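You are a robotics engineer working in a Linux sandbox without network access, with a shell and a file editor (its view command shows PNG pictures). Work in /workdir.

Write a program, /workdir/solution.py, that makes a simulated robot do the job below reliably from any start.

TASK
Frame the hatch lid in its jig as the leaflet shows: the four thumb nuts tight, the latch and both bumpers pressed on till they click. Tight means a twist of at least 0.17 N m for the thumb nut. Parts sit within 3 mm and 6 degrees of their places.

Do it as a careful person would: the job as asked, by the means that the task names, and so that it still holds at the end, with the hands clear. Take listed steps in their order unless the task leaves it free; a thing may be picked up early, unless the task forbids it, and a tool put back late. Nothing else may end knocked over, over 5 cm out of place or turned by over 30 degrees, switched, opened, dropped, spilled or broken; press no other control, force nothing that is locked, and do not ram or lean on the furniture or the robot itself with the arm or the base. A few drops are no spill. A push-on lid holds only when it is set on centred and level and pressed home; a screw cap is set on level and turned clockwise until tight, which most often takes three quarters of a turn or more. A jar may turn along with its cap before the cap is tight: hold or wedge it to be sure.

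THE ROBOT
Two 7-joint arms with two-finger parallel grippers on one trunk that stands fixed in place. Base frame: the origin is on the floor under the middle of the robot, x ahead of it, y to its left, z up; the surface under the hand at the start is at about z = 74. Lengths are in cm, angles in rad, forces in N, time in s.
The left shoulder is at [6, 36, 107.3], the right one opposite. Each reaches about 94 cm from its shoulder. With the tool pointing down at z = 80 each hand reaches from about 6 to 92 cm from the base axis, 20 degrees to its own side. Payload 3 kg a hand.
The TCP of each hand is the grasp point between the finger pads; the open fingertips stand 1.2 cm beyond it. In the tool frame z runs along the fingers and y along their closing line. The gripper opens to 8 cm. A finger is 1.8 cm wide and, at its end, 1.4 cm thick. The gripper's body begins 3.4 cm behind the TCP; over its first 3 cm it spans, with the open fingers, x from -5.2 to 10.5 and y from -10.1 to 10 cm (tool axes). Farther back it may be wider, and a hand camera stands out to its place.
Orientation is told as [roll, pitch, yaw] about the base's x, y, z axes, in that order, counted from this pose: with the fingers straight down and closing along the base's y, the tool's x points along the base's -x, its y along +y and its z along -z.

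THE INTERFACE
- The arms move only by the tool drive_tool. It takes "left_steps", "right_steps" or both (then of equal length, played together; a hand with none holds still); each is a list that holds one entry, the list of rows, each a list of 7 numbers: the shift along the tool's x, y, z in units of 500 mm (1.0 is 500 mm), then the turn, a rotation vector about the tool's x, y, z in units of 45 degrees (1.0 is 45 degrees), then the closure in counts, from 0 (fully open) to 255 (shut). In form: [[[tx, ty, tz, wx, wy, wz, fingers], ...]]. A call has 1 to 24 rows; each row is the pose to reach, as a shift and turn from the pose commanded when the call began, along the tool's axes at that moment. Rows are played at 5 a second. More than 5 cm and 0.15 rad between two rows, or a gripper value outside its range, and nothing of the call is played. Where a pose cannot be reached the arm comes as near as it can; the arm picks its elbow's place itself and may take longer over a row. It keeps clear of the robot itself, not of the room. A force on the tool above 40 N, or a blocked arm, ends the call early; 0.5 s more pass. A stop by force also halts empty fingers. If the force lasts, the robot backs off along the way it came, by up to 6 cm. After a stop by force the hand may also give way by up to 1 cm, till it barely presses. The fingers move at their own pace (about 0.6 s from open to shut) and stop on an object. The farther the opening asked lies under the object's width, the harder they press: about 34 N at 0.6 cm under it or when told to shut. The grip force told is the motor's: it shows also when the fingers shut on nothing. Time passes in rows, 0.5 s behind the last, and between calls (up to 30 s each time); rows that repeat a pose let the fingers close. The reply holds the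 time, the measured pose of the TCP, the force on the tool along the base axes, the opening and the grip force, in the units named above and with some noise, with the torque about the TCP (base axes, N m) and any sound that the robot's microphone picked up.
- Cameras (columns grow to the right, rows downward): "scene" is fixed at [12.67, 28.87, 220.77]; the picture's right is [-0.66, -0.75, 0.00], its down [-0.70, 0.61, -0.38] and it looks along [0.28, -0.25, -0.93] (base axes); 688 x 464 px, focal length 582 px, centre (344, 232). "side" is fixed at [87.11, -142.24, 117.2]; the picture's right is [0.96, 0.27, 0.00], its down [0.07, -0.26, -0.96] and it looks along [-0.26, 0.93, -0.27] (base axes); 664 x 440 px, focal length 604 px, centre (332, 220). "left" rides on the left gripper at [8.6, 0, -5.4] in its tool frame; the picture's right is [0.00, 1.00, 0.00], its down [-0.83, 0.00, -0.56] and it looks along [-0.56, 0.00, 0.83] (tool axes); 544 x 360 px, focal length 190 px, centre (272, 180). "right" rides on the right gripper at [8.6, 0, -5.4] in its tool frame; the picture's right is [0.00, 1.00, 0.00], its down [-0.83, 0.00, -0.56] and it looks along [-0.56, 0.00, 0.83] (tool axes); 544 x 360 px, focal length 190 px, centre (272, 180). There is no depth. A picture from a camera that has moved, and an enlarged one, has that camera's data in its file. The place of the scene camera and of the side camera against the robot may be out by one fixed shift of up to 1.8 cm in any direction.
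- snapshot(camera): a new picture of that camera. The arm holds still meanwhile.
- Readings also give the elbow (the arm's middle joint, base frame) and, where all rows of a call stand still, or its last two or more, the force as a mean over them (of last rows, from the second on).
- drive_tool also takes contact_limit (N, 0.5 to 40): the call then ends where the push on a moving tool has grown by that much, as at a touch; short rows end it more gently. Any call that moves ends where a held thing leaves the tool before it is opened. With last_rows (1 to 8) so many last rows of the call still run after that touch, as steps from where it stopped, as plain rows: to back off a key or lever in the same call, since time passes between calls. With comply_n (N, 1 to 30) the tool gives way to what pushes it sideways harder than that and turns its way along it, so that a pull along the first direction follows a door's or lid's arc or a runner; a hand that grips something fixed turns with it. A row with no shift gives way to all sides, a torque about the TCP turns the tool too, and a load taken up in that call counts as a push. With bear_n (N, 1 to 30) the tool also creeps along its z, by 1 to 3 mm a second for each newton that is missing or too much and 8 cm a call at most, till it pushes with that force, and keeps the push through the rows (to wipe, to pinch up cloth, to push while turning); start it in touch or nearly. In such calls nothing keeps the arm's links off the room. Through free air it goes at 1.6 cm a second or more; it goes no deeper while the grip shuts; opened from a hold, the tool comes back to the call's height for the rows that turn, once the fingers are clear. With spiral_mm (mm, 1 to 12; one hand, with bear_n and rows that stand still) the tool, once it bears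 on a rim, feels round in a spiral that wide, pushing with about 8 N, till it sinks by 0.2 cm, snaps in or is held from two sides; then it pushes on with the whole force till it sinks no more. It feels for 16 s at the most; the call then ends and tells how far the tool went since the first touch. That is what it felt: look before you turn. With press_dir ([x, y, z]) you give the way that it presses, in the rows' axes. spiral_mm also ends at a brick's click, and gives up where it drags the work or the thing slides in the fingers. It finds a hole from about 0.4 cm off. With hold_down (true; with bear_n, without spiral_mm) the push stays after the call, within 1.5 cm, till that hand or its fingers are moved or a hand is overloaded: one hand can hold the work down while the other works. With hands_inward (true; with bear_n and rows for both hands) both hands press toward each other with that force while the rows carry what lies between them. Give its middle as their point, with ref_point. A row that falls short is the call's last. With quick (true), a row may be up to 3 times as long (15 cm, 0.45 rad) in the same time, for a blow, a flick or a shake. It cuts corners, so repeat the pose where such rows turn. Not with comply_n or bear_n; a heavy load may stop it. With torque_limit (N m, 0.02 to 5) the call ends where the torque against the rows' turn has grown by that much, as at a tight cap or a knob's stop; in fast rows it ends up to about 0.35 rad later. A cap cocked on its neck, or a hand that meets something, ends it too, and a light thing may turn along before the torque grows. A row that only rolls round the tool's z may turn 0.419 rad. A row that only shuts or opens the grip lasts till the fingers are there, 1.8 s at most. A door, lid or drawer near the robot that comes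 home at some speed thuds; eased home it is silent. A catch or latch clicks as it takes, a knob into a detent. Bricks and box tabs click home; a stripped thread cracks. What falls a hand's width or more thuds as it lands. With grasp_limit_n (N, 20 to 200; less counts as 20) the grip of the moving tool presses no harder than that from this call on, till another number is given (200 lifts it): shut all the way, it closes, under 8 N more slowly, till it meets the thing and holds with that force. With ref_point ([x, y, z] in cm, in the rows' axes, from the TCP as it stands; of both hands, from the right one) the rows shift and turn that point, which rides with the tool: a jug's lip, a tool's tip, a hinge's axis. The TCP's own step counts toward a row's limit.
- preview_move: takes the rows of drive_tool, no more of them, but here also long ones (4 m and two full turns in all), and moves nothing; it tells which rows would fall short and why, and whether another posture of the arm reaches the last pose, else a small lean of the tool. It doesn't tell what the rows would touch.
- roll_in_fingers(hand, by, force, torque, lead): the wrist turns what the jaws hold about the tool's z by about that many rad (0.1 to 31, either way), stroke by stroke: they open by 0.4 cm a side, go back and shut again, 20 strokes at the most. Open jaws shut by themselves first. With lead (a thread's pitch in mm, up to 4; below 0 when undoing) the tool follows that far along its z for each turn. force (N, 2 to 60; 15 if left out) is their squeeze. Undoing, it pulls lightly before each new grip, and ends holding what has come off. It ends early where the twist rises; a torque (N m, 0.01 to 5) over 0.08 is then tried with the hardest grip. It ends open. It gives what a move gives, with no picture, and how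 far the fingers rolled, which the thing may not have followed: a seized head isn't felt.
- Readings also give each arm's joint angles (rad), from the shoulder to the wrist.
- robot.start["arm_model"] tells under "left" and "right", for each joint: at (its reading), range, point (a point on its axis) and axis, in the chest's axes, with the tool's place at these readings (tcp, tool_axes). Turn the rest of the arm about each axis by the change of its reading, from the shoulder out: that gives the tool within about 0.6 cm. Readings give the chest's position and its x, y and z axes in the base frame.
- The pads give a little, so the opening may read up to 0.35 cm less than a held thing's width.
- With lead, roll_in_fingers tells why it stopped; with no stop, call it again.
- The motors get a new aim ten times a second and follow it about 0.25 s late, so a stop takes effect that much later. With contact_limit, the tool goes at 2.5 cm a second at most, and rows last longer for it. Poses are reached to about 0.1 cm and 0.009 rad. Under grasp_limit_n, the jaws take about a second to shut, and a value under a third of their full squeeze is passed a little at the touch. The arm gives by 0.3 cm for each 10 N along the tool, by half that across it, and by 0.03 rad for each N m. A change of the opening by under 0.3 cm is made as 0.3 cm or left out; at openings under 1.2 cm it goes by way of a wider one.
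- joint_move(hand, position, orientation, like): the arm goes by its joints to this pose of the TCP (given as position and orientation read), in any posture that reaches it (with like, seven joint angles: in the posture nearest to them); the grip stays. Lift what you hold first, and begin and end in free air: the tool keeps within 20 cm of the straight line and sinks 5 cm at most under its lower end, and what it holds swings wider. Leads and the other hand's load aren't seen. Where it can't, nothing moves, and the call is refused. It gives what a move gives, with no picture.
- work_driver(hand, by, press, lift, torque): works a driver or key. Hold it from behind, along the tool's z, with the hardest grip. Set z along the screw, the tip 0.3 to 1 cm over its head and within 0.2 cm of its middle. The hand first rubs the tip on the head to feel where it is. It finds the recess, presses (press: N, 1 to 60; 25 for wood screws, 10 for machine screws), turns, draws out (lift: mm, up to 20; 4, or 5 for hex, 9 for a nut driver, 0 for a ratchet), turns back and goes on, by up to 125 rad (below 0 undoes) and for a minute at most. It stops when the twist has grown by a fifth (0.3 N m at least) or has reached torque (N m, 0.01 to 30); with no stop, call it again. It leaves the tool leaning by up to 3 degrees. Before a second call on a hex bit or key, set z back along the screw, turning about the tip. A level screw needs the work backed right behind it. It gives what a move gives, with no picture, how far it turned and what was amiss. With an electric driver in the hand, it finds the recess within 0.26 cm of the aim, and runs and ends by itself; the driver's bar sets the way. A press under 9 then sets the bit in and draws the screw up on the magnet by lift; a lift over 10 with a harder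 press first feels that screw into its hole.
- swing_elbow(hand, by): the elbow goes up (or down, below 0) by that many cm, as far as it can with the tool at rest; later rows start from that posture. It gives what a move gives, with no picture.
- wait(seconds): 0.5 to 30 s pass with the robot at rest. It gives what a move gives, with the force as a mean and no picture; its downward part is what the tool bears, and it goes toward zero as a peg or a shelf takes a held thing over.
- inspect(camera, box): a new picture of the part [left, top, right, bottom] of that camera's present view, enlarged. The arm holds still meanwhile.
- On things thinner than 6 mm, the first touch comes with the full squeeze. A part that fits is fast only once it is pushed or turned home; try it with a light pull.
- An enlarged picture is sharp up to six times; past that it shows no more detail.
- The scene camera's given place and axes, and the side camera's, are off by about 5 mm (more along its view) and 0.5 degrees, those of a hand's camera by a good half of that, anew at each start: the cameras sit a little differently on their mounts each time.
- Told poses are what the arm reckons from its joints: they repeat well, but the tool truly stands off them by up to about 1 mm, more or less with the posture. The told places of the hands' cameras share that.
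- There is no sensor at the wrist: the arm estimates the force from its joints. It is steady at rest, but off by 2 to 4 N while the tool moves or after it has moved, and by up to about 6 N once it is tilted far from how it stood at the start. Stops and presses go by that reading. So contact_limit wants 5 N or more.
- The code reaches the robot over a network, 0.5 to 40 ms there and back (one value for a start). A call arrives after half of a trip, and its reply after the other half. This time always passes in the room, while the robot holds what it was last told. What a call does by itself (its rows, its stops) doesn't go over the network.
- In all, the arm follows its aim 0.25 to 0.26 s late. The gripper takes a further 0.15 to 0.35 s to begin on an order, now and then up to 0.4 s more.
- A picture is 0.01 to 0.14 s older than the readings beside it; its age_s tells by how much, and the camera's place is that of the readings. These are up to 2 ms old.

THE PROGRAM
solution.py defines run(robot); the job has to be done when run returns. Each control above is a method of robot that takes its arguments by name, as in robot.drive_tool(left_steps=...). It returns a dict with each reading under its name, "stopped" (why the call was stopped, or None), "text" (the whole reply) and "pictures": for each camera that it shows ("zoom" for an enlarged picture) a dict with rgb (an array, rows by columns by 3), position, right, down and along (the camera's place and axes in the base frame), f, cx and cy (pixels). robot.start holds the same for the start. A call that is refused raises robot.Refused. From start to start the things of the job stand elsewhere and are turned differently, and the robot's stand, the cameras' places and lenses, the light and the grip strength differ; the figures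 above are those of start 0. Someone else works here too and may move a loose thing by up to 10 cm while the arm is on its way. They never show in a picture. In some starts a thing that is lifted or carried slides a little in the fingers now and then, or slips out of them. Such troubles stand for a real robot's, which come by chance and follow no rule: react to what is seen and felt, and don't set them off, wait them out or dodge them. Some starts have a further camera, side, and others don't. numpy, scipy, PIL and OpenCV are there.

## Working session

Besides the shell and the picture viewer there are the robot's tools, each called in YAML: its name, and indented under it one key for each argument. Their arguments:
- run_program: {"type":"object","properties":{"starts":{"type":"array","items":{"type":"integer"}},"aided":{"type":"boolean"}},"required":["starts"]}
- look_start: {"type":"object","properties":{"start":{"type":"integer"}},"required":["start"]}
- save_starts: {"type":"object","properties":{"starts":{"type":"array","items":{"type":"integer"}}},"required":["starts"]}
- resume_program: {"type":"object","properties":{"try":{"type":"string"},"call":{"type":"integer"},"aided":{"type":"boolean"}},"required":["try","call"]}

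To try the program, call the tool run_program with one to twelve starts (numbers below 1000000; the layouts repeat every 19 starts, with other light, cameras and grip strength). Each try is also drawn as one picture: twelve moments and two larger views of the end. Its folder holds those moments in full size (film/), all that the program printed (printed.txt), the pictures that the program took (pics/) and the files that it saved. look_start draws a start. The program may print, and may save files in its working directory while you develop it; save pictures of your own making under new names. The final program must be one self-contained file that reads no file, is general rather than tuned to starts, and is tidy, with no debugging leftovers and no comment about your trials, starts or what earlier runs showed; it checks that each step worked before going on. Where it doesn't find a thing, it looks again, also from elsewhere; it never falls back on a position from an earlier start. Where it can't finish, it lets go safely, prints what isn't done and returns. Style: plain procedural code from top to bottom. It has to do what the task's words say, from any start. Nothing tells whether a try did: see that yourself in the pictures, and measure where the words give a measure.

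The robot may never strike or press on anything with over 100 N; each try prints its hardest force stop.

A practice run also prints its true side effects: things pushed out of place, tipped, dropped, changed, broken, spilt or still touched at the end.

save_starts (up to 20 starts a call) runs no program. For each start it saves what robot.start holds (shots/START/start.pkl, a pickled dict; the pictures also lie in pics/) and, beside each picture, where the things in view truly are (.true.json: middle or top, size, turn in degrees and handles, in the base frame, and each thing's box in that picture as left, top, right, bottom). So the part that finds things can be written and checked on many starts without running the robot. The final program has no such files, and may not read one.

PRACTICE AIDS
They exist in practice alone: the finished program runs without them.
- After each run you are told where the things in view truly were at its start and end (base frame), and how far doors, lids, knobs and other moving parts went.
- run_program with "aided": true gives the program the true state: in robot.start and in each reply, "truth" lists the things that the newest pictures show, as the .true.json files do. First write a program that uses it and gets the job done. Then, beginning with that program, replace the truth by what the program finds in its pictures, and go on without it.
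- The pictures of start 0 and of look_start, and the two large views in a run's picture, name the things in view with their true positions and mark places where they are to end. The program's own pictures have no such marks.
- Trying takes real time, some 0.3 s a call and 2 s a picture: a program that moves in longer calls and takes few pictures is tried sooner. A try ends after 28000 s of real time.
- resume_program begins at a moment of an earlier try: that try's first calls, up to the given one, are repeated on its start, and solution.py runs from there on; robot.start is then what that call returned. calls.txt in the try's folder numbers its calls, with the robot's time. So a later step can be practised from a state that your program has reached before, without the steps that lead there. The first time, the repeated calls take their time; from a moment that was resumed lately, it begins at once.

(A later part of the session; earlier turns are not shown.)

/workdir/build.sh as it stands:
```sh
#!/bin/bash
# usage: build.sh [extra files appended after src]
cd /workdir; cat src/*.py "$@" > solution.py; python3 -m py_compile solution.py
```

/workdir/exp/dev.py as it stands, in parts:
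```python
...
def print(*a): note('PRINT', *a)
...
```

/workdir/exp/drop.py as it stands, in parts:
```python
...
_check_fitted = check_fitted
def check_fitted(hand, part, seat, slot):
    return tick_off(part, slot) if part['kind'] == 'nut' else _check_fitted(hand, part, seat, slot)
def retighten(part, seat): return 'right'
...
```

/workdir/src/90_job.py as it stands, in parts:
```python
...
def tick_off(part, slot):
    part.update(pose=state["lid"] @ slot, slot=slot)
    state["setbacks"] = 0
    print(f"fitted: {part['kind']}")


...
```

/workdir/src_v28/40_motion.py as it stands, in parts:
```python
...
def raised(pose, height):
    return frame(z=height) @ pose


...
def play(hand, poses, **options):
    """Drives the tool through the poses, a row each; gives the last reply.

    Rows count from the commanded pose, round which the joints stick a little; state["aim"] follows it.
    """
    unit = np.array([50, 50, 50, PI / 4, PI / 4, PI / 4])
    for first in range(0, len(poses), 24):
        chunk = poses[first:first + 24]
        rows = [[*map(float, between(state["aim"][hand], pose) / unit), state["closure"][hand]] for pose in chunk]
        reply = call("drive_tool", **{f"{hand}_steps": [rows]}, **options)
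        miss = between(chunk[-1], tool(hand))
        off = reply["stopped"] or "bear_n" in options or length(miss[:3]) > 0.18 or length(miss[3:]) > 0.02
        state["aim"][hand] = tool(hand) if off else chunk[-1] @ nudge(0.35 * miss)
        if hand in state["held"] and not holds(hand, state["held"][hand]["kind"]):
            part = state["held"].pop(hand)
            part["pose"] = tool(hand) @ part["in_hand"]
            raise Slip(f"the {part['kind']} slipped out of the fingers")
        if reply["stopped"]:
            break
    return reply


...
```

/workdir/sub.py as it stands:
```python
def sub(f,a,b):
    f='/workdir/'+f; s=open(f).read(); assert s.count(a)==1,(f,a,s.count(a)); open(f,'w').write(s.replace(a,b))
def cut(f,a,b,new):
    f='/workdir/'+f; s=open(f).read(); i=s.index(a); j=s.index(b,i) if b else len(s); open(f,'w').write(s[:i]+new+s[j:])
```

View /tmp/m.png

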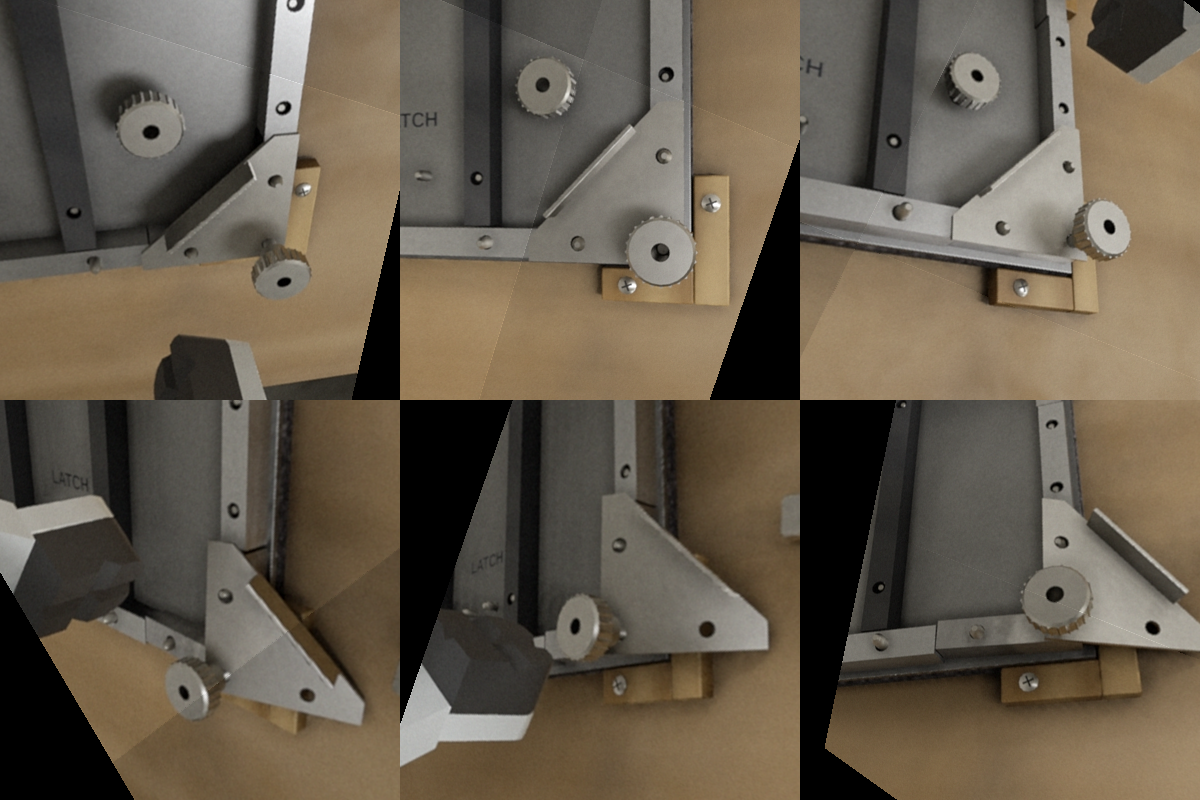

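```bash
cd /workdir && grep -E "^\[(11[2-7][0-9]) " runs/030_start86/log.txt | grep -v -E "seen_at|<" | cut -c1-140 | head -24; cd runs/030_start86; python3 - <<'E'
from PIL import Image
import glob
fs=[f for f in sorted(glob.glob('f11[0-7]*')) if 'see_lid' in f or '1106' in f]
print(fs)
m=Image.new('RGB',(1200,800))
for i,f in enumerate(fs[:4]):
    a=Image.open(f); a.thumbnail((600,400)); m.paste(a,(i%2*600,i//2*400))
m.save('/tmp/m.png')
E
```

```text
[1120 1908s] fit f1120_3883_see_loose d [0.041, -0.106, 0.04, 0.0, -0.0, 0.0] q 0.7 94 1
[1125 1912s] fit f1125_3884_see_held d [-0.059, -0.013, 0.015, -0.0, -0.003, -0.0] q 0.66 89 1
[1125 1912s] fit f1125_3885_see_held d [-0.193, -0.015, 0.078, 0.0, 0.0, -0.0] q 0.7 89 1
[1125 1912s] fit f1125_3886_see_held d [-0.02, -0.0, 0.01, 0.0, 0.001, -0.0] q 0.71 89 1
[1125 1912s] fit f1125_3887_see_held d [-0.234, -0.015, 0.098, 0.001, 0.003, -0.0] q 0.7 89 1
[1125 1912s] fit f1125_3888_see_held d [0.007, -0.0, -0.003, -0.0, -0.0, -0.0] q 0.7 89 1
[1125 1912s] fit f1125_3889_see_held d [-0.225, -0.015, 0.093, 0.0, 0.002, -0.0] q 0.7 89 1
[1125 1912s] fit f1125_3890_see_held d [0.002, -0.0, -0.001, 0.0, -0.0, -0.0] q 0.7 89 1
[1127 1917s]  move set_down r err [-0.018, 0.134, 0.017, -0.003, 0.0, -0.002] F [-0.2, -1.5, -0.5] w 2.3 
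[1129 1920s] PLAN nut left [66.0, -4.8, 0.0] grip [0.0, 0.0, 1.85, 3.14, 0.0, 2.36] to [74.9, 7.9, -1.6] True
[1134 1924s] fit f1134_3891_see_loose d [-0.148, -0.048, 0.019, -0.0, -0.0, 0.0] q 0.82 91 1
[1139 1930s] fit f1139_3892_see_held d [0.16, 0.014, 0.019, -0.0, -0.004, 0.0] q 0.8 89 1
[1141 1934s] fit f1141_3893_see_held d [-0.092, -0.03, 0.004, -0.0, -0.003, -0.0] q 0.86 88 1
[1142 1935s] fit f1142_3894_see_lid d [0.065, -0.073, 0.047, 0.001, -0.002, 0.001] q 0.64 519 1
[1143 1936s]  settle 0.041 1
[1144 1940s] CALL drive_tool {'contact_limit': 9} row 5 (left hand): CONTACT {} t 1593.2 [74.99, 7.95, 79.39] F [-0.5, -0.3, 4.6] w 2.34
[1144 1940s]  move thread_on l err [0.01, -0.023, -0.592, 0.002, -0.001, -0.004] F [-0.5, -0.3, 4.6] w 2.34 STOP
[1145 1955s] CALL drive_tool {'bear_n': 10, 'spiral_mm': 2} row 3 (left hand): it sank and bears again, or is held from two sides {'the left
[1147 1960s] PRINT fitted: nut
[1147 1960s] PLAN latch right [82.2, -36.5, -2.3] grip [0.0, 0.0, 2.65, 3.14, 0.0, -0.0] to [60.2, -5.0, 0.0] True
[1152 1964s] fit f1152_3895_see_loose d [-0.031, 0.038, 0.046, -0.0, -0.0, -0.005] q 0.68 136 1
[1152 1964s] fit f1152_3896_see_loose d [-0.48, 0.346, -0.004, 0.0, -0.0, -0.008] q 0.37 139 1
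[1152 1964s] fit f1152_3897_see_loose d [-0.346, -0.039, 0.032, -0.0, -0.0, -0.006] q 0.49 134 1
[1152 1964s] fit f1152_3898_see_loose d [-0.559, -0.338, -0.003, -0.0, -0.0, -0.006] q 0.36 139 1
['f1106_3880_see_held.jpg', 'f1110_3882_see_lid.jpg', 'f1142_3894_see_lid.jpg']
```

View /tmp/m.png

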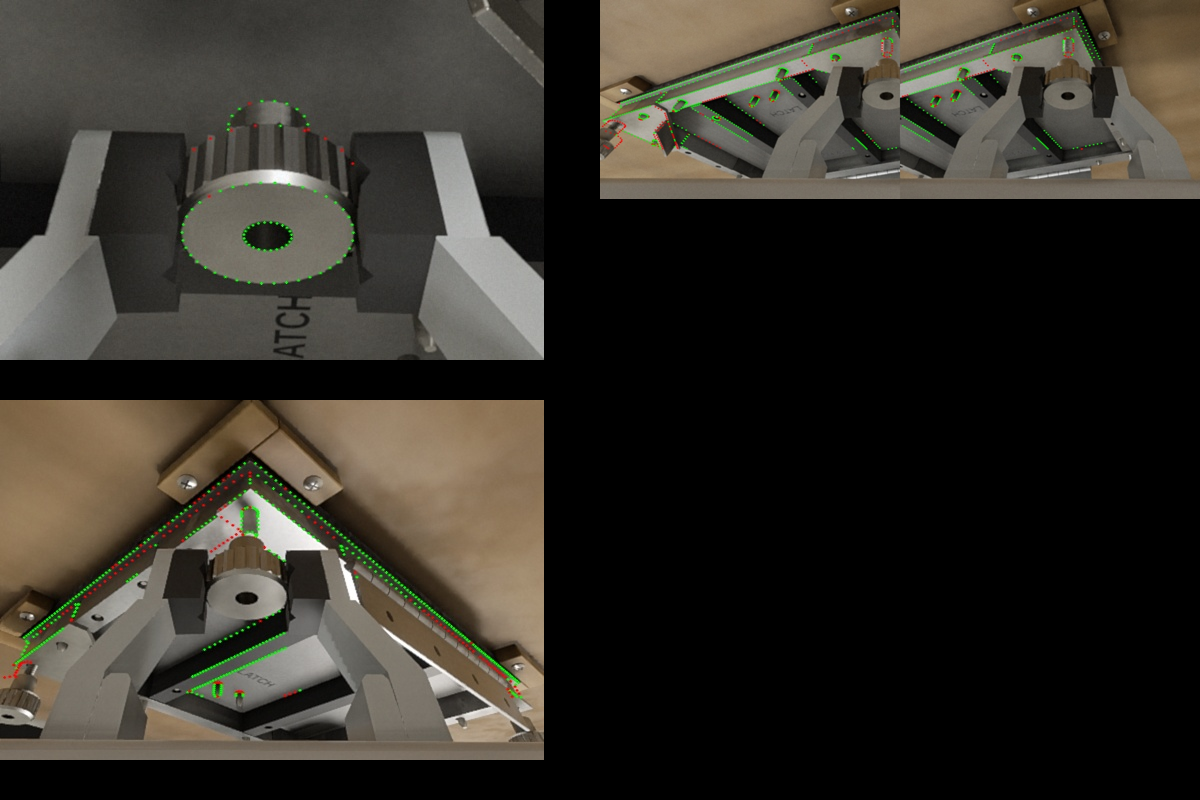

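```bash
cd /workdir && python3 - <<'E'
from sub import *
sub('exp/drop.py','''    return tick_off(part, slot) if part['kind'] == 'nut' else _check_fitted(hand, part, seat, slot)''','''    if part['kind'] != 'nut': return _check_fitted(hand, part, seat, slot)
    tick_off(part, slot); part['pose'] = raised(part['pose'], 0.65)''')
E
./build.sh exp/dev.py; cp -r src src_v32
```

```text
(no output)
```

run_program:
  starts: [106,107,108,109,110,111,114,116,119,124,130,135]

```text
start 106: the program ran to its end; ended at 1076 s after 890 calls; force stops 0; side effects: none; picture: runs/032_start106/film.png
truly, at the start (base frame, cm): drilled corner bracket middle [74.8, 47.1, 74.6], turned 5.0 degrees; drilled corner bracket middle [43.4, 54.6, 74.6], turned 85.0 degrees; drilled corner bracket middle [54.0, 28.2, 74.6], turned -107.0 degrees; drilled corner bracket middle [35.1, 32.0, 74.6], turned 119.0 degrees; long frame tube middle [70.0, 1.9, 74.6], turned -73.0 degrees; short frame tube middle [69.1, 27.8, 74.6], turned -3.0 degrees; cross rib middle [68.0, -26.1, 74.6], turned 3.0 degrees; corner gusset middle [39.4, 42.4, 74.6], turned -65.0 degrees; long frame tube middle [31.5, -25.2, 74.6], turned 92.0 degrees; short frame tube middle [44.5, 31.7, 74.6], turned 61.0 degrees; cross rib middle [45.6, -25.1, 74.6], turned 120.0 degrees; corner gusset middle [57.0, 40.6, 74.6], turned -9.0 degrees; lid hinge middle [35.0, 11.7, 75.3], turned -83.0 degrees; slam latch middle [72.8, -37.7, 75.4], turned 108.0 degrees; thumb nut middle [38.8, -46.0, 74.9], turned -61.0 degrees; thumb nut middle [34.6, -36.0, 74.9], turned 42.0 degrees
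truly, at the end (base frame, cm): drilled corner bracket middle [44.6, -5.5, 75.5], turned 0.0 degrees; drilled corner bracket middle [44.6, 15.6, 75.5], turned -89.0 degrees; drilled corner bracket middle [57.7, 15.6, 75.5], turned 180.0 degrees; drilled corner bracket middle [57.6, -5.5, 75.5], turned 90.0 degrees; long frame tube middle [42.3, 5.1, 75.5], turned -90.0 degrees; short frame tube middle [51.1, 18.0, 75.5], turned 0.0 degrees; cross rib middle [51.2, 9.6, 75.5], turned 0.0 degrees; corner gusset middle [44.7, 15.4, 76.8], turned -89.0 degrees; long frame tube middle [60.1, 5.1, 75.5], turned 90.0 degrees; short frame tube middle [51.1, -7.8, 75.5], turned 0.0 degrees; cross rib middle [51.2, 0.5, 75.5], turned 180.0 degrees; corner gusset middle [44.7, -5.3, 76.8], turned 0.0 degrees; lid hinge middle [60.3, 5.1, 77.5], turned -90.0 degrees; slam latch middle [44.3, 5.1, 76.4], turned -90.0 degrees; thumb nut middle [60.0, -7.8, 77.3], turned -22.0 degrees; thumb nut middle [60.0, 18.0, 77.3], turned -71.0 degrees
0 left

start 107: the program ran to its end; ended at 1127 s after 844 calls; force stops 0; side effects: none; picture: runs/032_start107/film.png
truly, at the start (base frame, cm): drilled corner bracket middle [69.5, 50.0, 74.6], turned 168.0 degrees; drilled corner bracket middle [86.3, 42.0, 74.6], turned -49.0 degrees; drilled corner bracket middle [73.0, 38.5, 74.6], turned 131.0 degrees; drilled corner bracket middle [76.0, 63.5, 74.6], turned 45.0 degrees; long frame tube middle [80.7, 24.4, 74.6], turned -98.0 degrees; short frame tube middle [46.9, 45.5, 74.6], turned -178.0 degrees; cross rib middle [79.5, -13.8, 74.6], turned 92.0 degrees; corner gusset middle [52.6, 37.5, 74.6], turned -83.0 degrees; long frame tube middle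 [71.5, -13.7, 74.6], turned -93.0 degrees; short frame tube middle [67.8, 65.2, 74.6], turned 104.0 degrees; cross rib middle [71.2, -1.7, 74.6], turned -178.0 degrees; corner gusset middle [51.9, 57.3, 74.6], turned 139.0 degrees; lid hinge middle [50.3, 2.3, 75.3], turned -97.0 degrees; slam latch middle [78.2, -29.4, 75.4], turned 98.0 degrees; thumb nut middle [51.9, 21.7, 74.9], turned 15.0 degrees; thumb nut middle [62.7, -14.4, 74.9], turned -3.0 degrees
truly, at the end (base frame, cm): drilled corner bracket middle [59.6, 25.6, 75.5], turned -90.0 degrees; drilled corner bracket middle [72.5, 4.5, 75.5], turned 90.0 degrees; drilled corner bracket middle [72.6, 25.6, 75.5], turned 179.0 degrees; drilled corner bracket middle [59.5, 4.5, 75.5], turned -1.0 degrees; long frame tube middle [75.0, 15.1, 75.5], turned -90.0 degrees; short frame tube middle [66.0, 2.2, 75.5], turned 180.0 degrees; cross rib middle [66.1, 19.6, 75.5], turned 0.0 degrees; corner gusset middle [59.5, 4.7, 76.8], turned 0.0 degrees; long frame tube middle [57.1, 15.1, 75.5], turned -90.0 degrees; short frame tube middle [66.1, 27.9, 75.5], turned -180.0 degrees; cross rib middle [66.1, 10.6, 75.5], turned -180.0 degrees; corner gusset middle [59.7, 25.5, 76.8], turned -90.0 degrees; lid hinge middle [75.2, 15.1, 77.5], turned -90.0 degrees; slam latch middle [59.3, 15.1, 76.4], turned -90.0 degrees; thumb nut middle [75.0, 27.9, 77.3], turned -10.0 degrees; thumb nut middle [57.2, 28.0, 77.3], turned -49.0 degrees
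0 left

start 108: the program ran to its end; ended at 1179 s after 913 calls; force stops 0; side effects: none; picture: runs/032_start108/film.png
truly, at the start (base frame, cm): drilled corner bracket middle [76.2, 32.6, 74.6], turned 105.0 degrees; drilled corner bracket middle [71.6, 20.6, 74.6], turned 15.0 degrees; drilled corner bracket middle [53.0, 35.7, 74.6], turned 41.0 degrees; drilled corner bracket middle [87.3, -4.7, 74.6], turned -88.0 degrees; long frame tube middle [61.3, -17.7, 74.6], turned -169.0 degrees; short frame tube middle [89.2, 16.7, 74.6], turned -72.0 degrees; cross rib middle [83.7, -25.4, 74.6], turned 28.0 degrees; corner gusset middle [75.0, 50.1, 74.6], turned 91.0 degrees; long frame tube middle [88.4, -38.9, 74.6], turned -78.0 degrees; short frame tube middle [57.9, 46.3, 74.6], turned -152.0 degrees; cross rib middle [59.6, -34.0, 74.6], turned -153.0 degrees; corner gusset middle [86.1, 41.3, 74.6], turned -152.0 degrees; lid hinge middle [49.8, -9.8, 75.3], turned 86.0 degrees; slam latch middle [79.9, -51.4, 75.4], turned -42.0 degrees; thumb nut middle [57.3, -11.2, 74.9], turned -31.0 degrees; thumb nut middle [66.0, -23.9, 74.9], turned -137.0 degrees
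truly, at the end (base frame, cm): drilled corner bracket middle [64.5, -10.5, 75.5], turned -1.0 degrees; drilled corner bracket middle [64.6, 10.4, 75.5], turned -90.0 degrees; drilled corner bracket middle [77.6, 10.5, 75.5], turned -180.0 degrees; drilled corner bracket middle [77.7, -10.6, 75.5], turned 90.0 degrees; long frame tube middle [62.2, -0.1, 75.5], turned -90.0 degrees; short frame tube middle [71.1, -13.0, 75.5], turned 0.0 degrees; cross rib middle [71.1, 4.4, 75.5], turned 0.0 degrees; corner gusset middle [64.7, 10.3, 76.8], turned -90.0 degrees; long frame tube middle [80.0, 0.0, 75.5], turned 90.0 degrees; short frame tube middle [71.1, 12.8, 75.5], turned 0.0 degrees; cross rib middle [71.1, -4.6, 75.5], turned 180.0 degrees; corner gusset middle [64.7, -10.4, 76.8], turned -1.0 degrees; lid hinge middle [80.2, -0.1, 77.5], turned -90.0 degrees; slam latch middle [64.3, 0.0, 76.4], turned -90.0 degrees; thumb nut middle [62.2, -12.9, 77.3], turned -10.0 degrees; thumb nut middle [80.0, -12.9, 77.3], turned -3.0 degrees
0 left

start 109: the program ran to its end; ended at 1315 s after 1022 calls; force stops 0; side effects: none; picture: runs/032_start109/film.png
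truly, at the start (base frame, cm): drilled corner bracket middle [68.7, 14.7, 74.6], turned -39.0 degrees; drilled corner bracket middle [83.1, 5.5, 74.6], turned -79.0 degrees; drilled corner bracket middle [77.2, 29.2, 74.6], turned 74.0 degrees; drilled corner bracket middle [83.7, 16.5, 74.6], turned 104.0 degrees; long frame tube middle [73.0, -29.5, 74.6], turned 7.0 degrees; short frame tube middle [54.7, 38.1, 74.6], turned -126.0 degrees; cross rib middle [71.2, -57.0, 74.6], turned -153.0 degrees; corner gusset middle [65.5, 39.1, 74.6], turned 85.0 degrees; long frame tube middle [54.6, -32.2, 74.6], turned 172.0 degrees; short frame tube middle [68.3, 28.6, 74.6], turned -135.0 degrees; cross rib middle [72.2, -42.5, 74.6], turned -177.0 degrees; corner gusset middle [79.9, 40.3, 74.6], turned 142.0 degrees; lid hinge middle [50.6, 16.9, 75.3], turned 87.0 degrees; slam latch middle [49.5, -24.2, 75.4], turned -55.0 degrees; thumb nut middle [53.2, -50.7, 74.9], turned 155.0 degrees; thumb nut middle [85.9, -16.1, 74.9], turned 157.0 degrees
truly, at the end (base frame, cm): drilled corner bracket middle [59.5, 5.4, 75.5], turned -90.0 degrees; drilled corner bracket middle [72.7, -15.7, 75.5], turned 90.0 degrees; drilled corner bracket middle [72.6, 5.4, 75.5], turned -180.0 degrees; drilled corner bracket middle [59.6, -15.6, 75.5], turned 0.0 degrees; long frame tube middle [75.0, -5.1, 75.5], turned 90.0 degrees; short frame tube middle [66.1, -18.1, 75.5], turned 0.0 degrees; cross rib middle [66.1, -9.6, 75.5], turned 0.0 degrees; corner gusset middle [59.6, 5.2, 76.8], turned -90.0 degrees; long frame tube middle [57.2, -5.1, 75.5], turned -90.0 degrees; short frame tube middle [66.0, 7.8, 75.5], turned 0.0 degrees; cross rib middle [66.1, -0.6,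 75.5], turned -180.0 degrees; corner gusset middle [59.7, -15.6, 76.8], turned 0.0 degrees; lid hinge middle [75.2, -5.1, 77.5], turned -90.0 degrees; slam latch middle [59.3, -5.1, 76.4], turned -90.0 degrees; thumb nut middle [75.0, -18.0, 77.3], turned -84.0 degrees; thumb nut middle [74.9, 7.8, 77.3], turned 37.0 degrees
0 left

start 110: the program ran to its end; ended at 1053 s after 852 calls; force stops 0; side effects: none; picture: runs/032_start110/film.png
truly, at the start (base frame, cm): drilled corner bracket middle [42.8, 25.4, 74.6], turned 64.0 degrees; drilled corner bracket middle [73.3, 36.0, 74.6], turned 43.0 degrees; drilled corner bracket middle [60.5, 26.0, 74.6], turned -139.0 degrees; drilled corner bracket middle [76.1, 2.7, 74.6], turned -90.0 degrees; long frame tube middle [57.4, -40.5, 74.6], turned 4.0 degrees; short frame tube middle [47.5, 34.6, 74.6], turned -66.0 degrees; cross rib middle [71.5, -25.8, 74.6], turned -16.0 degrees; corner gusset middle [61.1, 50.4, 74.6], turned -57.0 degrees; long frame tube middle [55.7, -29.7, 74.6], turned -106.0 degrees; short frame tube middle [58.4, 39.3, 74.6], turned 118.0 degrees; cross rib middle [47.8, -30.1, 74.6], turned -90.0 degrees; corner gusset middle [71.8, 24.5, 74.6], turned -137.0 degrees; lid hinge middle [45.2, -2.1, 75.3], turned -95.0 degrees; slam latch middle [65.4, -45.9, 75.4], turned 84.0 degrees; thumb nut middle [37.3, 7.5, 74.9], turned -152.0 degrees; thumb nut middle [76.0, -5.7, 74.9], turned 3.0 degrees
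truly, at the end (base frame, cm): drilled corner bracket middle [54.6, -10.6, 75.5], turned -1.0 degrees; drilled corner bracket middle [54.6, 10.4, 75.5], turned -90.0 degrees; drilled corner bracket middle [67.7, 10.4, 75.5], turned 180.0 degrees; drilled corner bracket middle [67.6, -10.6, 75.5], turned 90.0 degrees; long frame tube middle [52.2, 0.0, 75.5], turned 90.0 degrees; short frame tube middle [61.1, -13.0, 75.5], turned 180.0 degrees; cross rib middle [61.1, -4.6, 75.5], turned -180.0 degrees; corner gusset middle [54.7, 10.3, 76.8], turned -90.0 degrees; long frame tube middle [69.9, -0.1, 75.5], turned -90.0 degrees; short frame tube middle [61.2, 12.8, 75.5], turned 179.0 degrees; cross rib middle [61.1, 4.5, 75.5], turned 0.0 degrees; corner gusset middle [54.7, -10.5, 76.8], turned 0.0 degrees; lid hinge middle [70.2, -0.1, 77.5], turned -90.0 degrees; slam latch middle [54.3, -0.1, 76.4], turned -90.0 degrees; thumb nut middle [70.0, 12.8, 77.3], turned 23.0 degrees; thumb nut middle [52.2, 12.8, 77.3], turned -21.0 degrees
0 left

start 111: the program ran to its end; ended at 1258 s after 963 calls; force stops 0; side effects: none; picture: runs/032_start111/film.png
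truly, at the start (base frame, cm): drilled corner bracket middle [71.1, 39.6, 74.6], turned -130.0 degrees; drilled corner bracket middle [61.9, 40.9, 74.6], turned 98.0 degrees; drilled corner bracket middle [91.7, 33.0, 74.6], turned 53.0 degrees; drilled corner bracket middle [66.1, 29.1, 74.6], turned -107.0 degrees; long frame tube middle [79.2, -12.9, 74.6], turned -176.0 degrees; short frame tube middle [62.1, 57.0, 74.6], turned 110.0 degrees; cross rib middle [58.4, -29.9, 74.6], turned 172.0 degrees; corner gusset middle [48.6, 40.1, 74.6], turned -71.0 degrees; long frame tube middle [72.5, -19.7, 74.6], turned -176.0 degrees; short frame tube middle [56.6, 30.2, 74.6], turned -98.0 degrees; cross rib middle [53.9, -44.1, 74.6], turned -174.0 degrees; corner gusset middle [74.8, 59.8, 74.6], turned 72.0 degrees; lid hinge middle [47.2, 15.4, 75.3], turned -70.0 degrees; slam latch middle [84.1, -35.3, 75.4], turned -111.0 degrees; thumb nut middle [54.7, -17.0, 74.9], turned 60.0 degrees; thumb nut middle [61.3, -37.0, 74.9], turned 155.0 degrees
truly, at the end (base frame, cm): drilled corner bracket middle [59.5, 15.6, 75.5], turned -90.0 degrees; drilled corner bracket middle [59.3, -5.4, 75.5], turned 0.0 degrees; drilled corner bracket middle [72.5, -5.6, 75.5], turned 90.0 degrees; drilled corner bracket middle [72.6, 15.5, 75.5], turned 180.0 degrees; long frame tube middle [74.9, 5.0, 75.5], turned -90.0 degrees; short frame tube middle [65.9, -7.8, 75.5], turned 180.0 degrees; cross rib middle [65.9, 0.5, 75.5], turned -1.0 degrees; corner gusset middle [59.7, 15.5, 76.8], turned -90.0 degrees; long frame tube middle [57.0, 5.1, 75.5], turned -91.0 degrees; short frame tube middle [66.1, 17.9, 75.5], turned 0.0 degrees; cross rib middle [66.1, 9.5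, 75.5], turned 179.0 degrees; corner gusset middle [59.5, -5.3, 76.8], turned -1.0 degrees; lid hinge middle [75.1, 4.9, 77.5], turned -91.0 degrees; slam latch middle [59.2, 5.1, 76.4], turned -91.0 degrees; thumb nut middle [57.0, -7.8, 77.3], turned -100.0 degrees; thumb nut middle [75.0, 17.9, 77.3], turned -4.0 degrees
0 left

start 114: the program ran to its end; ended at 1067 s after 894 calls; force stops 0; side effects: none; picture: runs/032_start114/film.png
truly, at the start (base frame, cm): drilled corner bracket middle [42.8, 17.5, 74.6], turned 45.0 degrees; drilled corner bracket middle [56.0, 24.6, 74.6], turned -70.0 degrees; drilled corner bracket middle [43.2, 28.6, 74.6], turned 169.0 degrees; drilled corner bracket middle [68.9, 18.1, 74.6], turned -94.0 degrees; long frame tube middle [73.5, -24.0, 74.6], turned 174.0 degrees; short frame tube middle [72.7, 43.7, 74.6], turned -173.0 degrees; cross rib middle [80.0, -39.0, 74.6], turned -106.0 degrees; corner gusset middle [46.2, 41.8, 74.6], turned -21.0 degrees; long frame tube middle [64.4, -60.5, 74.6], turned -41.0 degrees; short frame tube middle [78.9, 0.6, 74.6], turned 166.0 degrees; cross rib middle [62.9, -35.0, 74.6], turned -173.0 degrees; corner gusset middle [66.8, 32.2, 74.6], turned 59.0 degrees; lid hinge middle [40.5, -4.0, 75.3], turned -92.0 degrees; slam latch middle [70.1, -42.9, 75.4], turned -162.0 degrees; thumb nut middle [56.8, -27.6, 74.9], turned 58.0 degrees; thumb nut middle [50.9, -26.9, 74.9], turned 117.0 degrees
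truly, at the end (base frame, cm): drilled corner bracket middle [67.6, -15.5, 75.5], turned 90.0 degrees; drilled corner bracket middle [54.6, 5.6, 75.5], turned -90.0 degrees; drilled corner bracket middle [54.5, -15.4, 75.5], turned 0.0 degrees; drilled corner bracket middle [67.6, 5.6, 75.5], turned 180.0 degrees; long frame tube middle [70.0, -5.0, 75.5], turned 90.0 degrees; short frame tube middle [61.1, 8.0, 75.5], turned 180.0 degrees; cross rib middle [61.1, -0.4, 75.5], turned 0.0 degrees; corner gusset middle [54.7, 5.5, 76.8], turned -90.0 degrees; long frame tube middle [52.1, -4.9, 75.5], turned -90.0 degrees; short frame tube middle [61.0, -17.8, 75.5], turned 0.0 degrees; cross rib middle [61.1, -9.4, 75.5], turned 180.0 degrees; corner gusset middle [54.6, -15.3, 76.8], turned 0.0 degrees; lid hinge middle [70.2, -5.0, 77.5], turned -90.0 degrees; slam latch middle [54.3, -4.9, 76.4], turned -91.0 degrees; thumb nut middle [70.0, -17.9, 77.3], turned -174.0 degrees; thumb nut middle [52.2, 8.0, 77.3], turned 92.0 degrees
0 left

start 116: the program ran to its end; ended at 1453 s after 1059 calls; force stops 0; side effects: none; picture: runs/032_start116/film.png
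truly, at the start (base frame, cm): drilled corner bracket middle [58.3, 45.4, 74.6], turned 83.0 degrees; drilled corner bracket middle [72.7, 25.7, 74.6], turned 91.0 degrees; drilled corner bracket middle [67.8, 35.3, 74.6], turned -163.0 degrees; drilled corner bracket middle [76.9, 51.4, 74.6], turned 159.0 degrees; long frame tube middle [75.7, -19.2, 74.6], turned 0.0 degrees; short frame tube middle [57.1, 27.9, 74.6], turned -178.0 degrees; cross rib middle [89.4, -18.9, 74.6], turned -81.0 degrees; corner gusset middle [56.9, 35.1, 74.6], turned 147.0 degrees; long frame tube middle [64.0, -27.3, 74.6], turned -178.0 degrees; short frame tube middle [56.8, 21.4, 74.6], turned -120.0 degrees; cross rib middle [70.0, -33.0, 74.6], turned 15.0 degrees; corner gusset middle [82.9, 36.0, 74.6], turned 148.0 degrees; lid hinge middle [48.4, 1.0, 75.3], turned 88.0 degrees; slam latch middle [62.2, -15.8, 75.4], turned 19.0 degrees; thumb nut middle [90.7, -32.4, 74.9], turned 142.0 degrees; thumb nut middle [57.4, 2.8, 74.9], turned -172.0 degrees
truly, at the end (base frame, cm): drilled corner bracket middle [77.6, -5.5, 75.5], turned 90.0 degrees; drilled corner bracket middle [77.6, 15.6, 75.5], turned -180.0 degrees; drilled corner bracket middle [64.5, 15.6, 75.5], turned -90.0 degrees; drilled corner bracket middle [64.5, -5.5, 75.5], turned 0.0 degrees; long frame tube middle [62.2, 5.1, 75.5], turned 90.0 degrees; short frame tube middle [71.0, 18.0, 75.5], turned 0.0 degrees; cross rib middle [71.0, 9.5, 75.5], turned -180.0 degrees; corner gusset middle [64.7, 15.4, 76.8], turned -90.0 degrees; long frame tube middle [79.9, 5.0, 75.5], turned -90.0 degrees; short frame tube middle [71.1, -7.9, 75.5], turned -180.0 degrees; cross rib middle [71.1, 0.5,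 75.5], turned -180.0 degrees; corner gusset middle [64.7, -5.4, 76.8], turned 0.0 degrees; lid hinge middle [80.1, 5.1, 77.5], turned -90.0 degrees; slam latch middle [64.3, 5.0, 76.4], turned -90.0 degrees; thumb nut middle [80.0, -7.8, 77.3], turned -129.0 degrees; thumb nut middle [62.1, 17.9, 77.3], turned -51.0 degrees
0 left

start 119: the program ran to its end; ended at 1267 s after 955 calls; force stops 0; side effects: none; picture: runs/032_start119/film.png
truly, at the start (base frame, cm): drilled corner bracket middle [59.4, 45.0, 74.6], turned 51.0 degrees; drilled corner bracket middle [75.1, 20.6, 74.6], turned 133.0 degrees; drilled corner bracket middle [81.9, 36.0, 74.6], turned -1.0 degrees; drilled corner bracket middle [47.0, 32.2, 74.6], turned 16.0 degrees; long frame tube middle [70.7, -19.8, 74.6], turned -9.0 degrees; short frame tube middle [61.3, 35.6, 74.6], turned -127.0 degrees; cross rib middle [83.1, -7.8, 74.6], turned 74.0 degrees; corner gusset middle [48.9, 21.2, 74.6], turned 172.0 degrees; long frame tube middle [49.3, -24.0, 74.6], turned 48.0 degrees; short frame tube middle [60.6, 23.4, 74.6], turned -75.0 degrees; cross rib middle [74.7, -46.9, 74.6], turned -154.0 degrees; corner gusset middle [71.7, 33.2, 74.6], turned 59.0 degrees; lid hinge middle [47.3, -0.4, 75.3], turned -88.0 degrees; slam latch middle [60.9, -39.9, 75.4], turned -126.0 degrees; thumb nut middle [79.3, -30.2, 74.9], turned -152.0 degrees; thumb nut middle [52.0, 2.0, 74.9], turned 1.0 degrees
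truly, at the end (base frame, cm): drilled corner bracket middle [59.5, 10.5, 75.5], turned -90.0 degrees; drilled corner bracket middle [72.5, 10.5, 75.5], turned -180.0 degrees; drilled corner bracket middle [72.6, -10.6, 75.5], turned 90.0 degrees; drilled corner bracket middle [59.6, -10.7, 75.5], turned 0.0 degrees; long frame tube middle [57.2, -0.1, 75.5], turned -90.0 degrees; short frame tube middle [66.2, -13.0, 75.5], turned -180.0 degrees; cross rib middle [66.1, 4.4, 75.5], turned -180.0 degrees; corner gusset middle [59.8, -10.5, 76.8], turned 0.0 degrees; long frame tube middle [75.0, -0.1, 75.5], turned 90.0 degrees; short frame tube middle [66.0, 12.9, 75.5], turned 1.0 degrees; cross rib middle [66.1, -4.6, 75.5], turned 0.0 degrees; corner gusset middle [59.6, 10.3, 76.8], turned -90.0 degrees; lid hinge middle [75.2, 0.0, 77.5], turned -90.0 degrees; slam latch middle [59.3, -0.1, 76.4], turned -90.0 degrees; thumb nut middle [57.1, 12.8, 77.3], turned 176.0 degrees; thumb nut middle [74.9, 12.9, 77.3], turned -34.0 degrees
0 left

start 124: the program ran to its end; ended at 1135 s after 934 calls; force stops 0; side effects: none; picture: runs/032_start124/film.png
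truly, at the start (base frame, cm): drilled corner bracket middle [56.1, 40.3, 74.6], turned 174.0 degrees; drilled corner bracket middle [83.7, 9.2, 74.6], turned -149.0 degrees; drilled corner bracket middle [54.6, 19.8, 74.6], turned -14.0 degrees; drilled corner bracket middle [69.6, 17.9, 74.6], turned -10.0 degrees; long frame tube middle [76.7, -27.1, 74.6], turned -154.0 degrees; short frame tube middle [54.5, 29.8, 74.6], turned 35.0 degrees; cross rib middle [68.1, -37.0, 74.6], turned 9.0 degrees; corner gusset middle [64.7, 35.7, 74.6], turned 2.0 degrees; long frame tube middle [83.9, -48.9, 74.6], turned 56.0 degrees; short frame tube middle [79.6, 20.1, 74.6], turned 93.0 degrees; cross rib middle [50.1, -46.1, 74.6], turned -93.0 degrees; corner gusset middle [76.8, 38.7, 74.6], turned 134.0 degrees; lid hinge middle [48.0, -16.3, 75.3], turned 72.0 degrees; slam latch middle [82.8, -35.8, 75.4], turned 140.0 degrees; thumb nut middle [80.3, -10.5, 74.9], turned -80.0 degrees; thumb nut middle [58.4, -46.7, 74.9], turned 177.0 degrees
truly, at the end (base frame, cm): drilled corner bracket middle [59.5, -15.5, 75.5], turned 0.0 degrees; drilled corner bracket middle [72.5, -15.5, 75.5], turned 90.0 degrees; drilled corner bracket middle [59.5, 5.6, 75.5], turned -90.0 degrees; drilled corner bracket middle [72.6, 5.6, 75.5], turned -180.0 degrees; long frame tube middle [74.9, -5.0, 75.5], turned -90.0 degrees; short frame tube middle [66.1, 7.9, 75.5], turned 180.0 degrees; cross rib middle [66.1, -9.5, 75.5], turned 0.0 degrees; corner gusset middle [59.7, 5.4, 76.8], turned -90.0 degrees; long frame tube middle [57.2, -4.9, 75.5], turned 90.0 degrees; short frame tube middle [66.0, -17.9, 75.5], turned -180.0 degrees; cross rib middle [66.1, -0.5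, 75.5], turned 0.0 degrees; corner gusset middle [59.6, -15.4, 76.8], turned 0.0 degrees; lid hinge middle [75.2, -5.0, 77.5], turned -90.0 degrees; slam latch middle [59.2, -4.9, 76.4], turned -90.0 degrees; thumb nut middle [74.9, 8.0, 77.3], turned -125.0 degrees; thumb nut middle [57.1, 8.0, 77.3], turned 155.0 degrees
0 left

start 130: the program ran to its end; ended at 1155 s after 909 calls; force stops 0; side effects: none; picture: runs/032_start130/film.png
truly, at the start (base frame, cm): drilled corner bracket middle [71.1, 39.6, 74.6], turned -130.0 degrees; drilled corner bracket middle [61.9, 40.9, 74.6], turned 98.0 degrees; drilled corner bracket middle [91.7, 33.0, 74.6], turned 53.0 degrees; drilled corner bracket middle [66.1, 29.1, 74.6], turned -107.0 degrees; long frame tube middle [79.2, -12.9, 74.6], turned -176.0 degrees; short frame tube middle [62.1, 57.0, 74.6], turned 110.0 degrees; cross rib middle [58.4, -29.9, 74.6], turned 172.0 degrees; corner gusset middle [48.6, 40.1, 74.6], turned -71.0 degrees; long frame tube middle [72.5, -19.7, 74.6], turned -176.0 degrees; short frame tube middle [56.6, 30.2, 74.6], turned -98.0 degrees; cross rib middle [53.9, -44.1, 74.6], turned -174.0 degrees; corner gusset middle [74.8, 59.8, 74.6], turned 72.0 degrees; lid hinge middle [47.2, 15.4, 75.3], turned -70.0 degrees; slam latch middle [84.1, -35.3, 75.4], turned -111.0 degrees; thumb nut middle [54.7, -17.0, 74.9], turned 60.0 degrees; thumb nut middle [61.3, -37.0, 74.9], turned 155.0 degrees
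truly, at the end (base frame, cm): drilled corner bracket middle [59.4, 15.7, 75.5], turned -90.0 degrees; drilled corner bracket middle [59.4, -5.5, 75.5], turned 0.0 degrees; drilled corner bracket middle [72.4, -5.4, 75.5], turned 90.0 degrees; drilled corner bracket middle [72.5, 15.6, 75.5], turned -180.0 degrees; long frame tube middle [74.8, 5.1, 75.5], turned -90.0 degrees; short frame tube middle [66.0, -7.8, 75.5], turned 0.0 degrees; cross rib middle [65.9, 0.6, 75.5], turned 0.0 degrees; corner gusset middle [59.5, 15.5, 76.8], turned -90.0 degrees; long frame tube middle [57.1, 5.1, 75.5], turned -90.0 degrees; short frame tube middle [65.9, 18.0, 75.5], turned -180.0 degrees; cross rib middle [66.0, 9.6, 75.5], turned -180.0 degrees; corner gusset middle [59.6, -5.4, 76.8], turned 0.0 degrees; lid hinge middle [75.1, 5.1, 77.5], turned -90.0 degrees; slam latch middle [59.2, 5.1, 76.4], turned -90.0 degrees; thumb nut middle [57.0, -7.8, 77.3], turned 60.0 degrees; thumb nut middle [74.8, -7.8, 77.3], turned -72.0 degrees
0 left

start 135: the program ran to its end; ended at 1275 s after 973 calls; force stops 0; side effects: none; picture: runs/032_start135/film.png
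truly, at the start (base frame, cm): drilled corner bracket middle [58.3, 45.4, 74.6], turned 83.0 degrees; drilled corner bracket middle [72.7, 25.7, 74.6], turned 91.0 degrees; drilled corner bracket middle [67.8, 35.3, 74.6], turned -163.0 degrees; drilled corner bracket middle [76.9, 51.4, 74.6], turned 159.0 degrees; long frame tube middle [75.7, -19.2, 74.6], turned 0.0 degrees; short frame tube middle [57.1, 27.9, 74.6], turned -178.0 degrees; cross rib middle [89.4, -18.9, 74.6], turned -81.0 degrees; corner gusset middle [56.9, 35.1, 74.6], turned 147.0 degrees; long frame tube middle [64.0, -27.3, 74.6], turned -178.0 degrees; short frame tube middle [56.8, 21.4, 74.6], turned -120.0 degrees; cross rib middle [70.0, -33.0, 74.6], turned 15.0 degrees; corner gusset middle [82.9, 36.0, 74.6], turned 148.0 degrees; lid hinge middle [48.4, 1.0, 75.3], turned 88.0 degrees; slam latch middle [62.2, -15.8, 75.4], turned 19.0 degrees; thumb nut middle [90.7, -32.4, 74.9], turned 142.0 degrees; thumb nut middle [57.4, 2.8, 74.9], turned -172.0 degrees
truly, at the end (base frame, cm): drilled corner bracket middle [77.6, 15.6, 75.5], turned 180.0 degrees; drilled corner bracket middle [64.5, -5.5, 75.5], turned -1.0 degrees; drilled corner bracket middle [64.6, 15.6, 75.5], turned -90.0 degrees; drilled corner bracket middle [77.6, -5.5, 75.5], turned 90.0 degrees; long frame tube middle [62.2, 5.1, 75.5], turned 90.0 degrees; short frame tube middle [71.2, 18.0, 75.5], turned -180.0 degrees; cross rib middle [71.1, 9.6, 75.5], turned 180.0 degrees; corner gusset middle [64.8, 15.5, 76.8], turned -90.0 degrees; long frame tube middle [80.0, 5.0, 75.5], turned -90.0 degrees; short frame tube middle [71.0, -7.8, 75.5], turned 0.0 degrees; cross rib middle [71.1, 0.5, 75.5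], turned 0.0 degrees; corner gusset middle [64.6, -5.3, 76.8], turned 0.0 degrees; lid hinge middle [80.2, 5.0, 77.5], turned -90.0 degrees; slam latch middle [64.3, 5.1, 76.4], turned -91.0 degrees; thumb nut middle [80.0, -7.9, 77.3], turned -111.0 degrees; thumb nut middle [62.2, 18.0, 77.3], turned 141.0 degrees
0 left
```

```bash
cd /workdir; for d in runs/032*; do echo "$d: $(grep -E 'PRINT|plan_' $d/log.txt | grep -v -E 'fitted|surveyed|framed' | sed 's/PRINT //; s/ [0-9]*s\]/]/; s/hunt \([a-z ]*\)\[.*\] /H \1/; s/PLAN plan_\([a-z]*\) \([a-z]*\).*/P:\1 \2/; s/ slipped out of the fingers/ SLIP/' | tr '\n' '|' | cut -c1-420)"; grep -c leant $d/log.txt | grep -v '^0'; done; cat show.py; python3 show.py 032 4 'film/11*'
```

```text
runs/032_start106: 
runs/032_start107: 
runs/032_start108: 
runs/032_start109: [229] the short tube SLIP|[248] H short tube 0.76|[310] the long tube SLIP|[327] H long tube 1.05|[327] aside|[327] P:roll long|[349] H long tube 1.05|
runs/032_start110: 
runs/032_start111: [353] the rib SLIP|[370] H rib 1.11|[470] P:drag gusset|[494] H gusset 0.99|
runs/032_start114: 
runs/032_start116: [347] P:drag rib|[371] H rib 0.92|[605] the nut is not where it was|[623] H nut 0.67|[623] gone [('bumper', [53.0, -19.0])]|[623] P:righting nut|[652] H nut 0.77|[652] P:righting nut|[679] H nut 0.69|[1001] H bumper 0.89|
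runs/032_start119: [427] the gusset was not made out in the fingers|[429] the gusset SLIP|[446] H gusset 1.04|[597] the nut SLIP|[615] H nut 0.68|
runs/032_start124: [248] the long tube is not where it was|[266] H long tube 1.04|
runs/032_start130: [439] P:drag gusset|[463] H gusset 1.0|
runs/032_start135: [351] P:drag rib|[374] H rib 0.92|[470] the gusset is not where it was|[487] H gusset 0.5|
import sys,glob
from PIL import Image, ImageDraw
# usage: show.py run cols pattern...  (tiles of 544x360 picked with pattern:index)
run,cols=sys.argv[1],int(sys.argv[2]); ims=[]
for p in sys.argv[3:]:
    p,_,k=p.partition(':')
    for f in sorted(glob.glob(f'/workdir/runs/{run}/{p}')):
        im=Image.open(f).convert('RGB')
        if k:
            c=max(im.width//544,1); k=int(k); im=im.crop(((k%c)*544,(k//c)*360,(k%c)*544+544,(k//c)*360+360))
        im.thumbnail((544,360) if cols>1 else (1088,720)); ImageDraw.Draw(im).text((3,3),f.split('/')[-1],fill=(255,255,0)); ims.append(im)
w,h=max(i.width for i in ims),max(i.height for i in ims)
W=Image.new('RGB',(w*cols,h*((len(ims)+cols-1)//cols)))
for j,im in enumerate(ims): W.paste(im,((j%cols)*w,(j//cols)*h))
W.thumbnail((1300,1000)); W.save('/tmp/m.png')Traceback (most recent call last):
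  File "/workdir/show.py", line 12, in <module>
    w,h=max(i.width for i in ims),max(i.height for i in ims)
        ~~~^^^^^^^^^^^^^^^^^^^^^^
ValueError: max() iterable argument is empty
```

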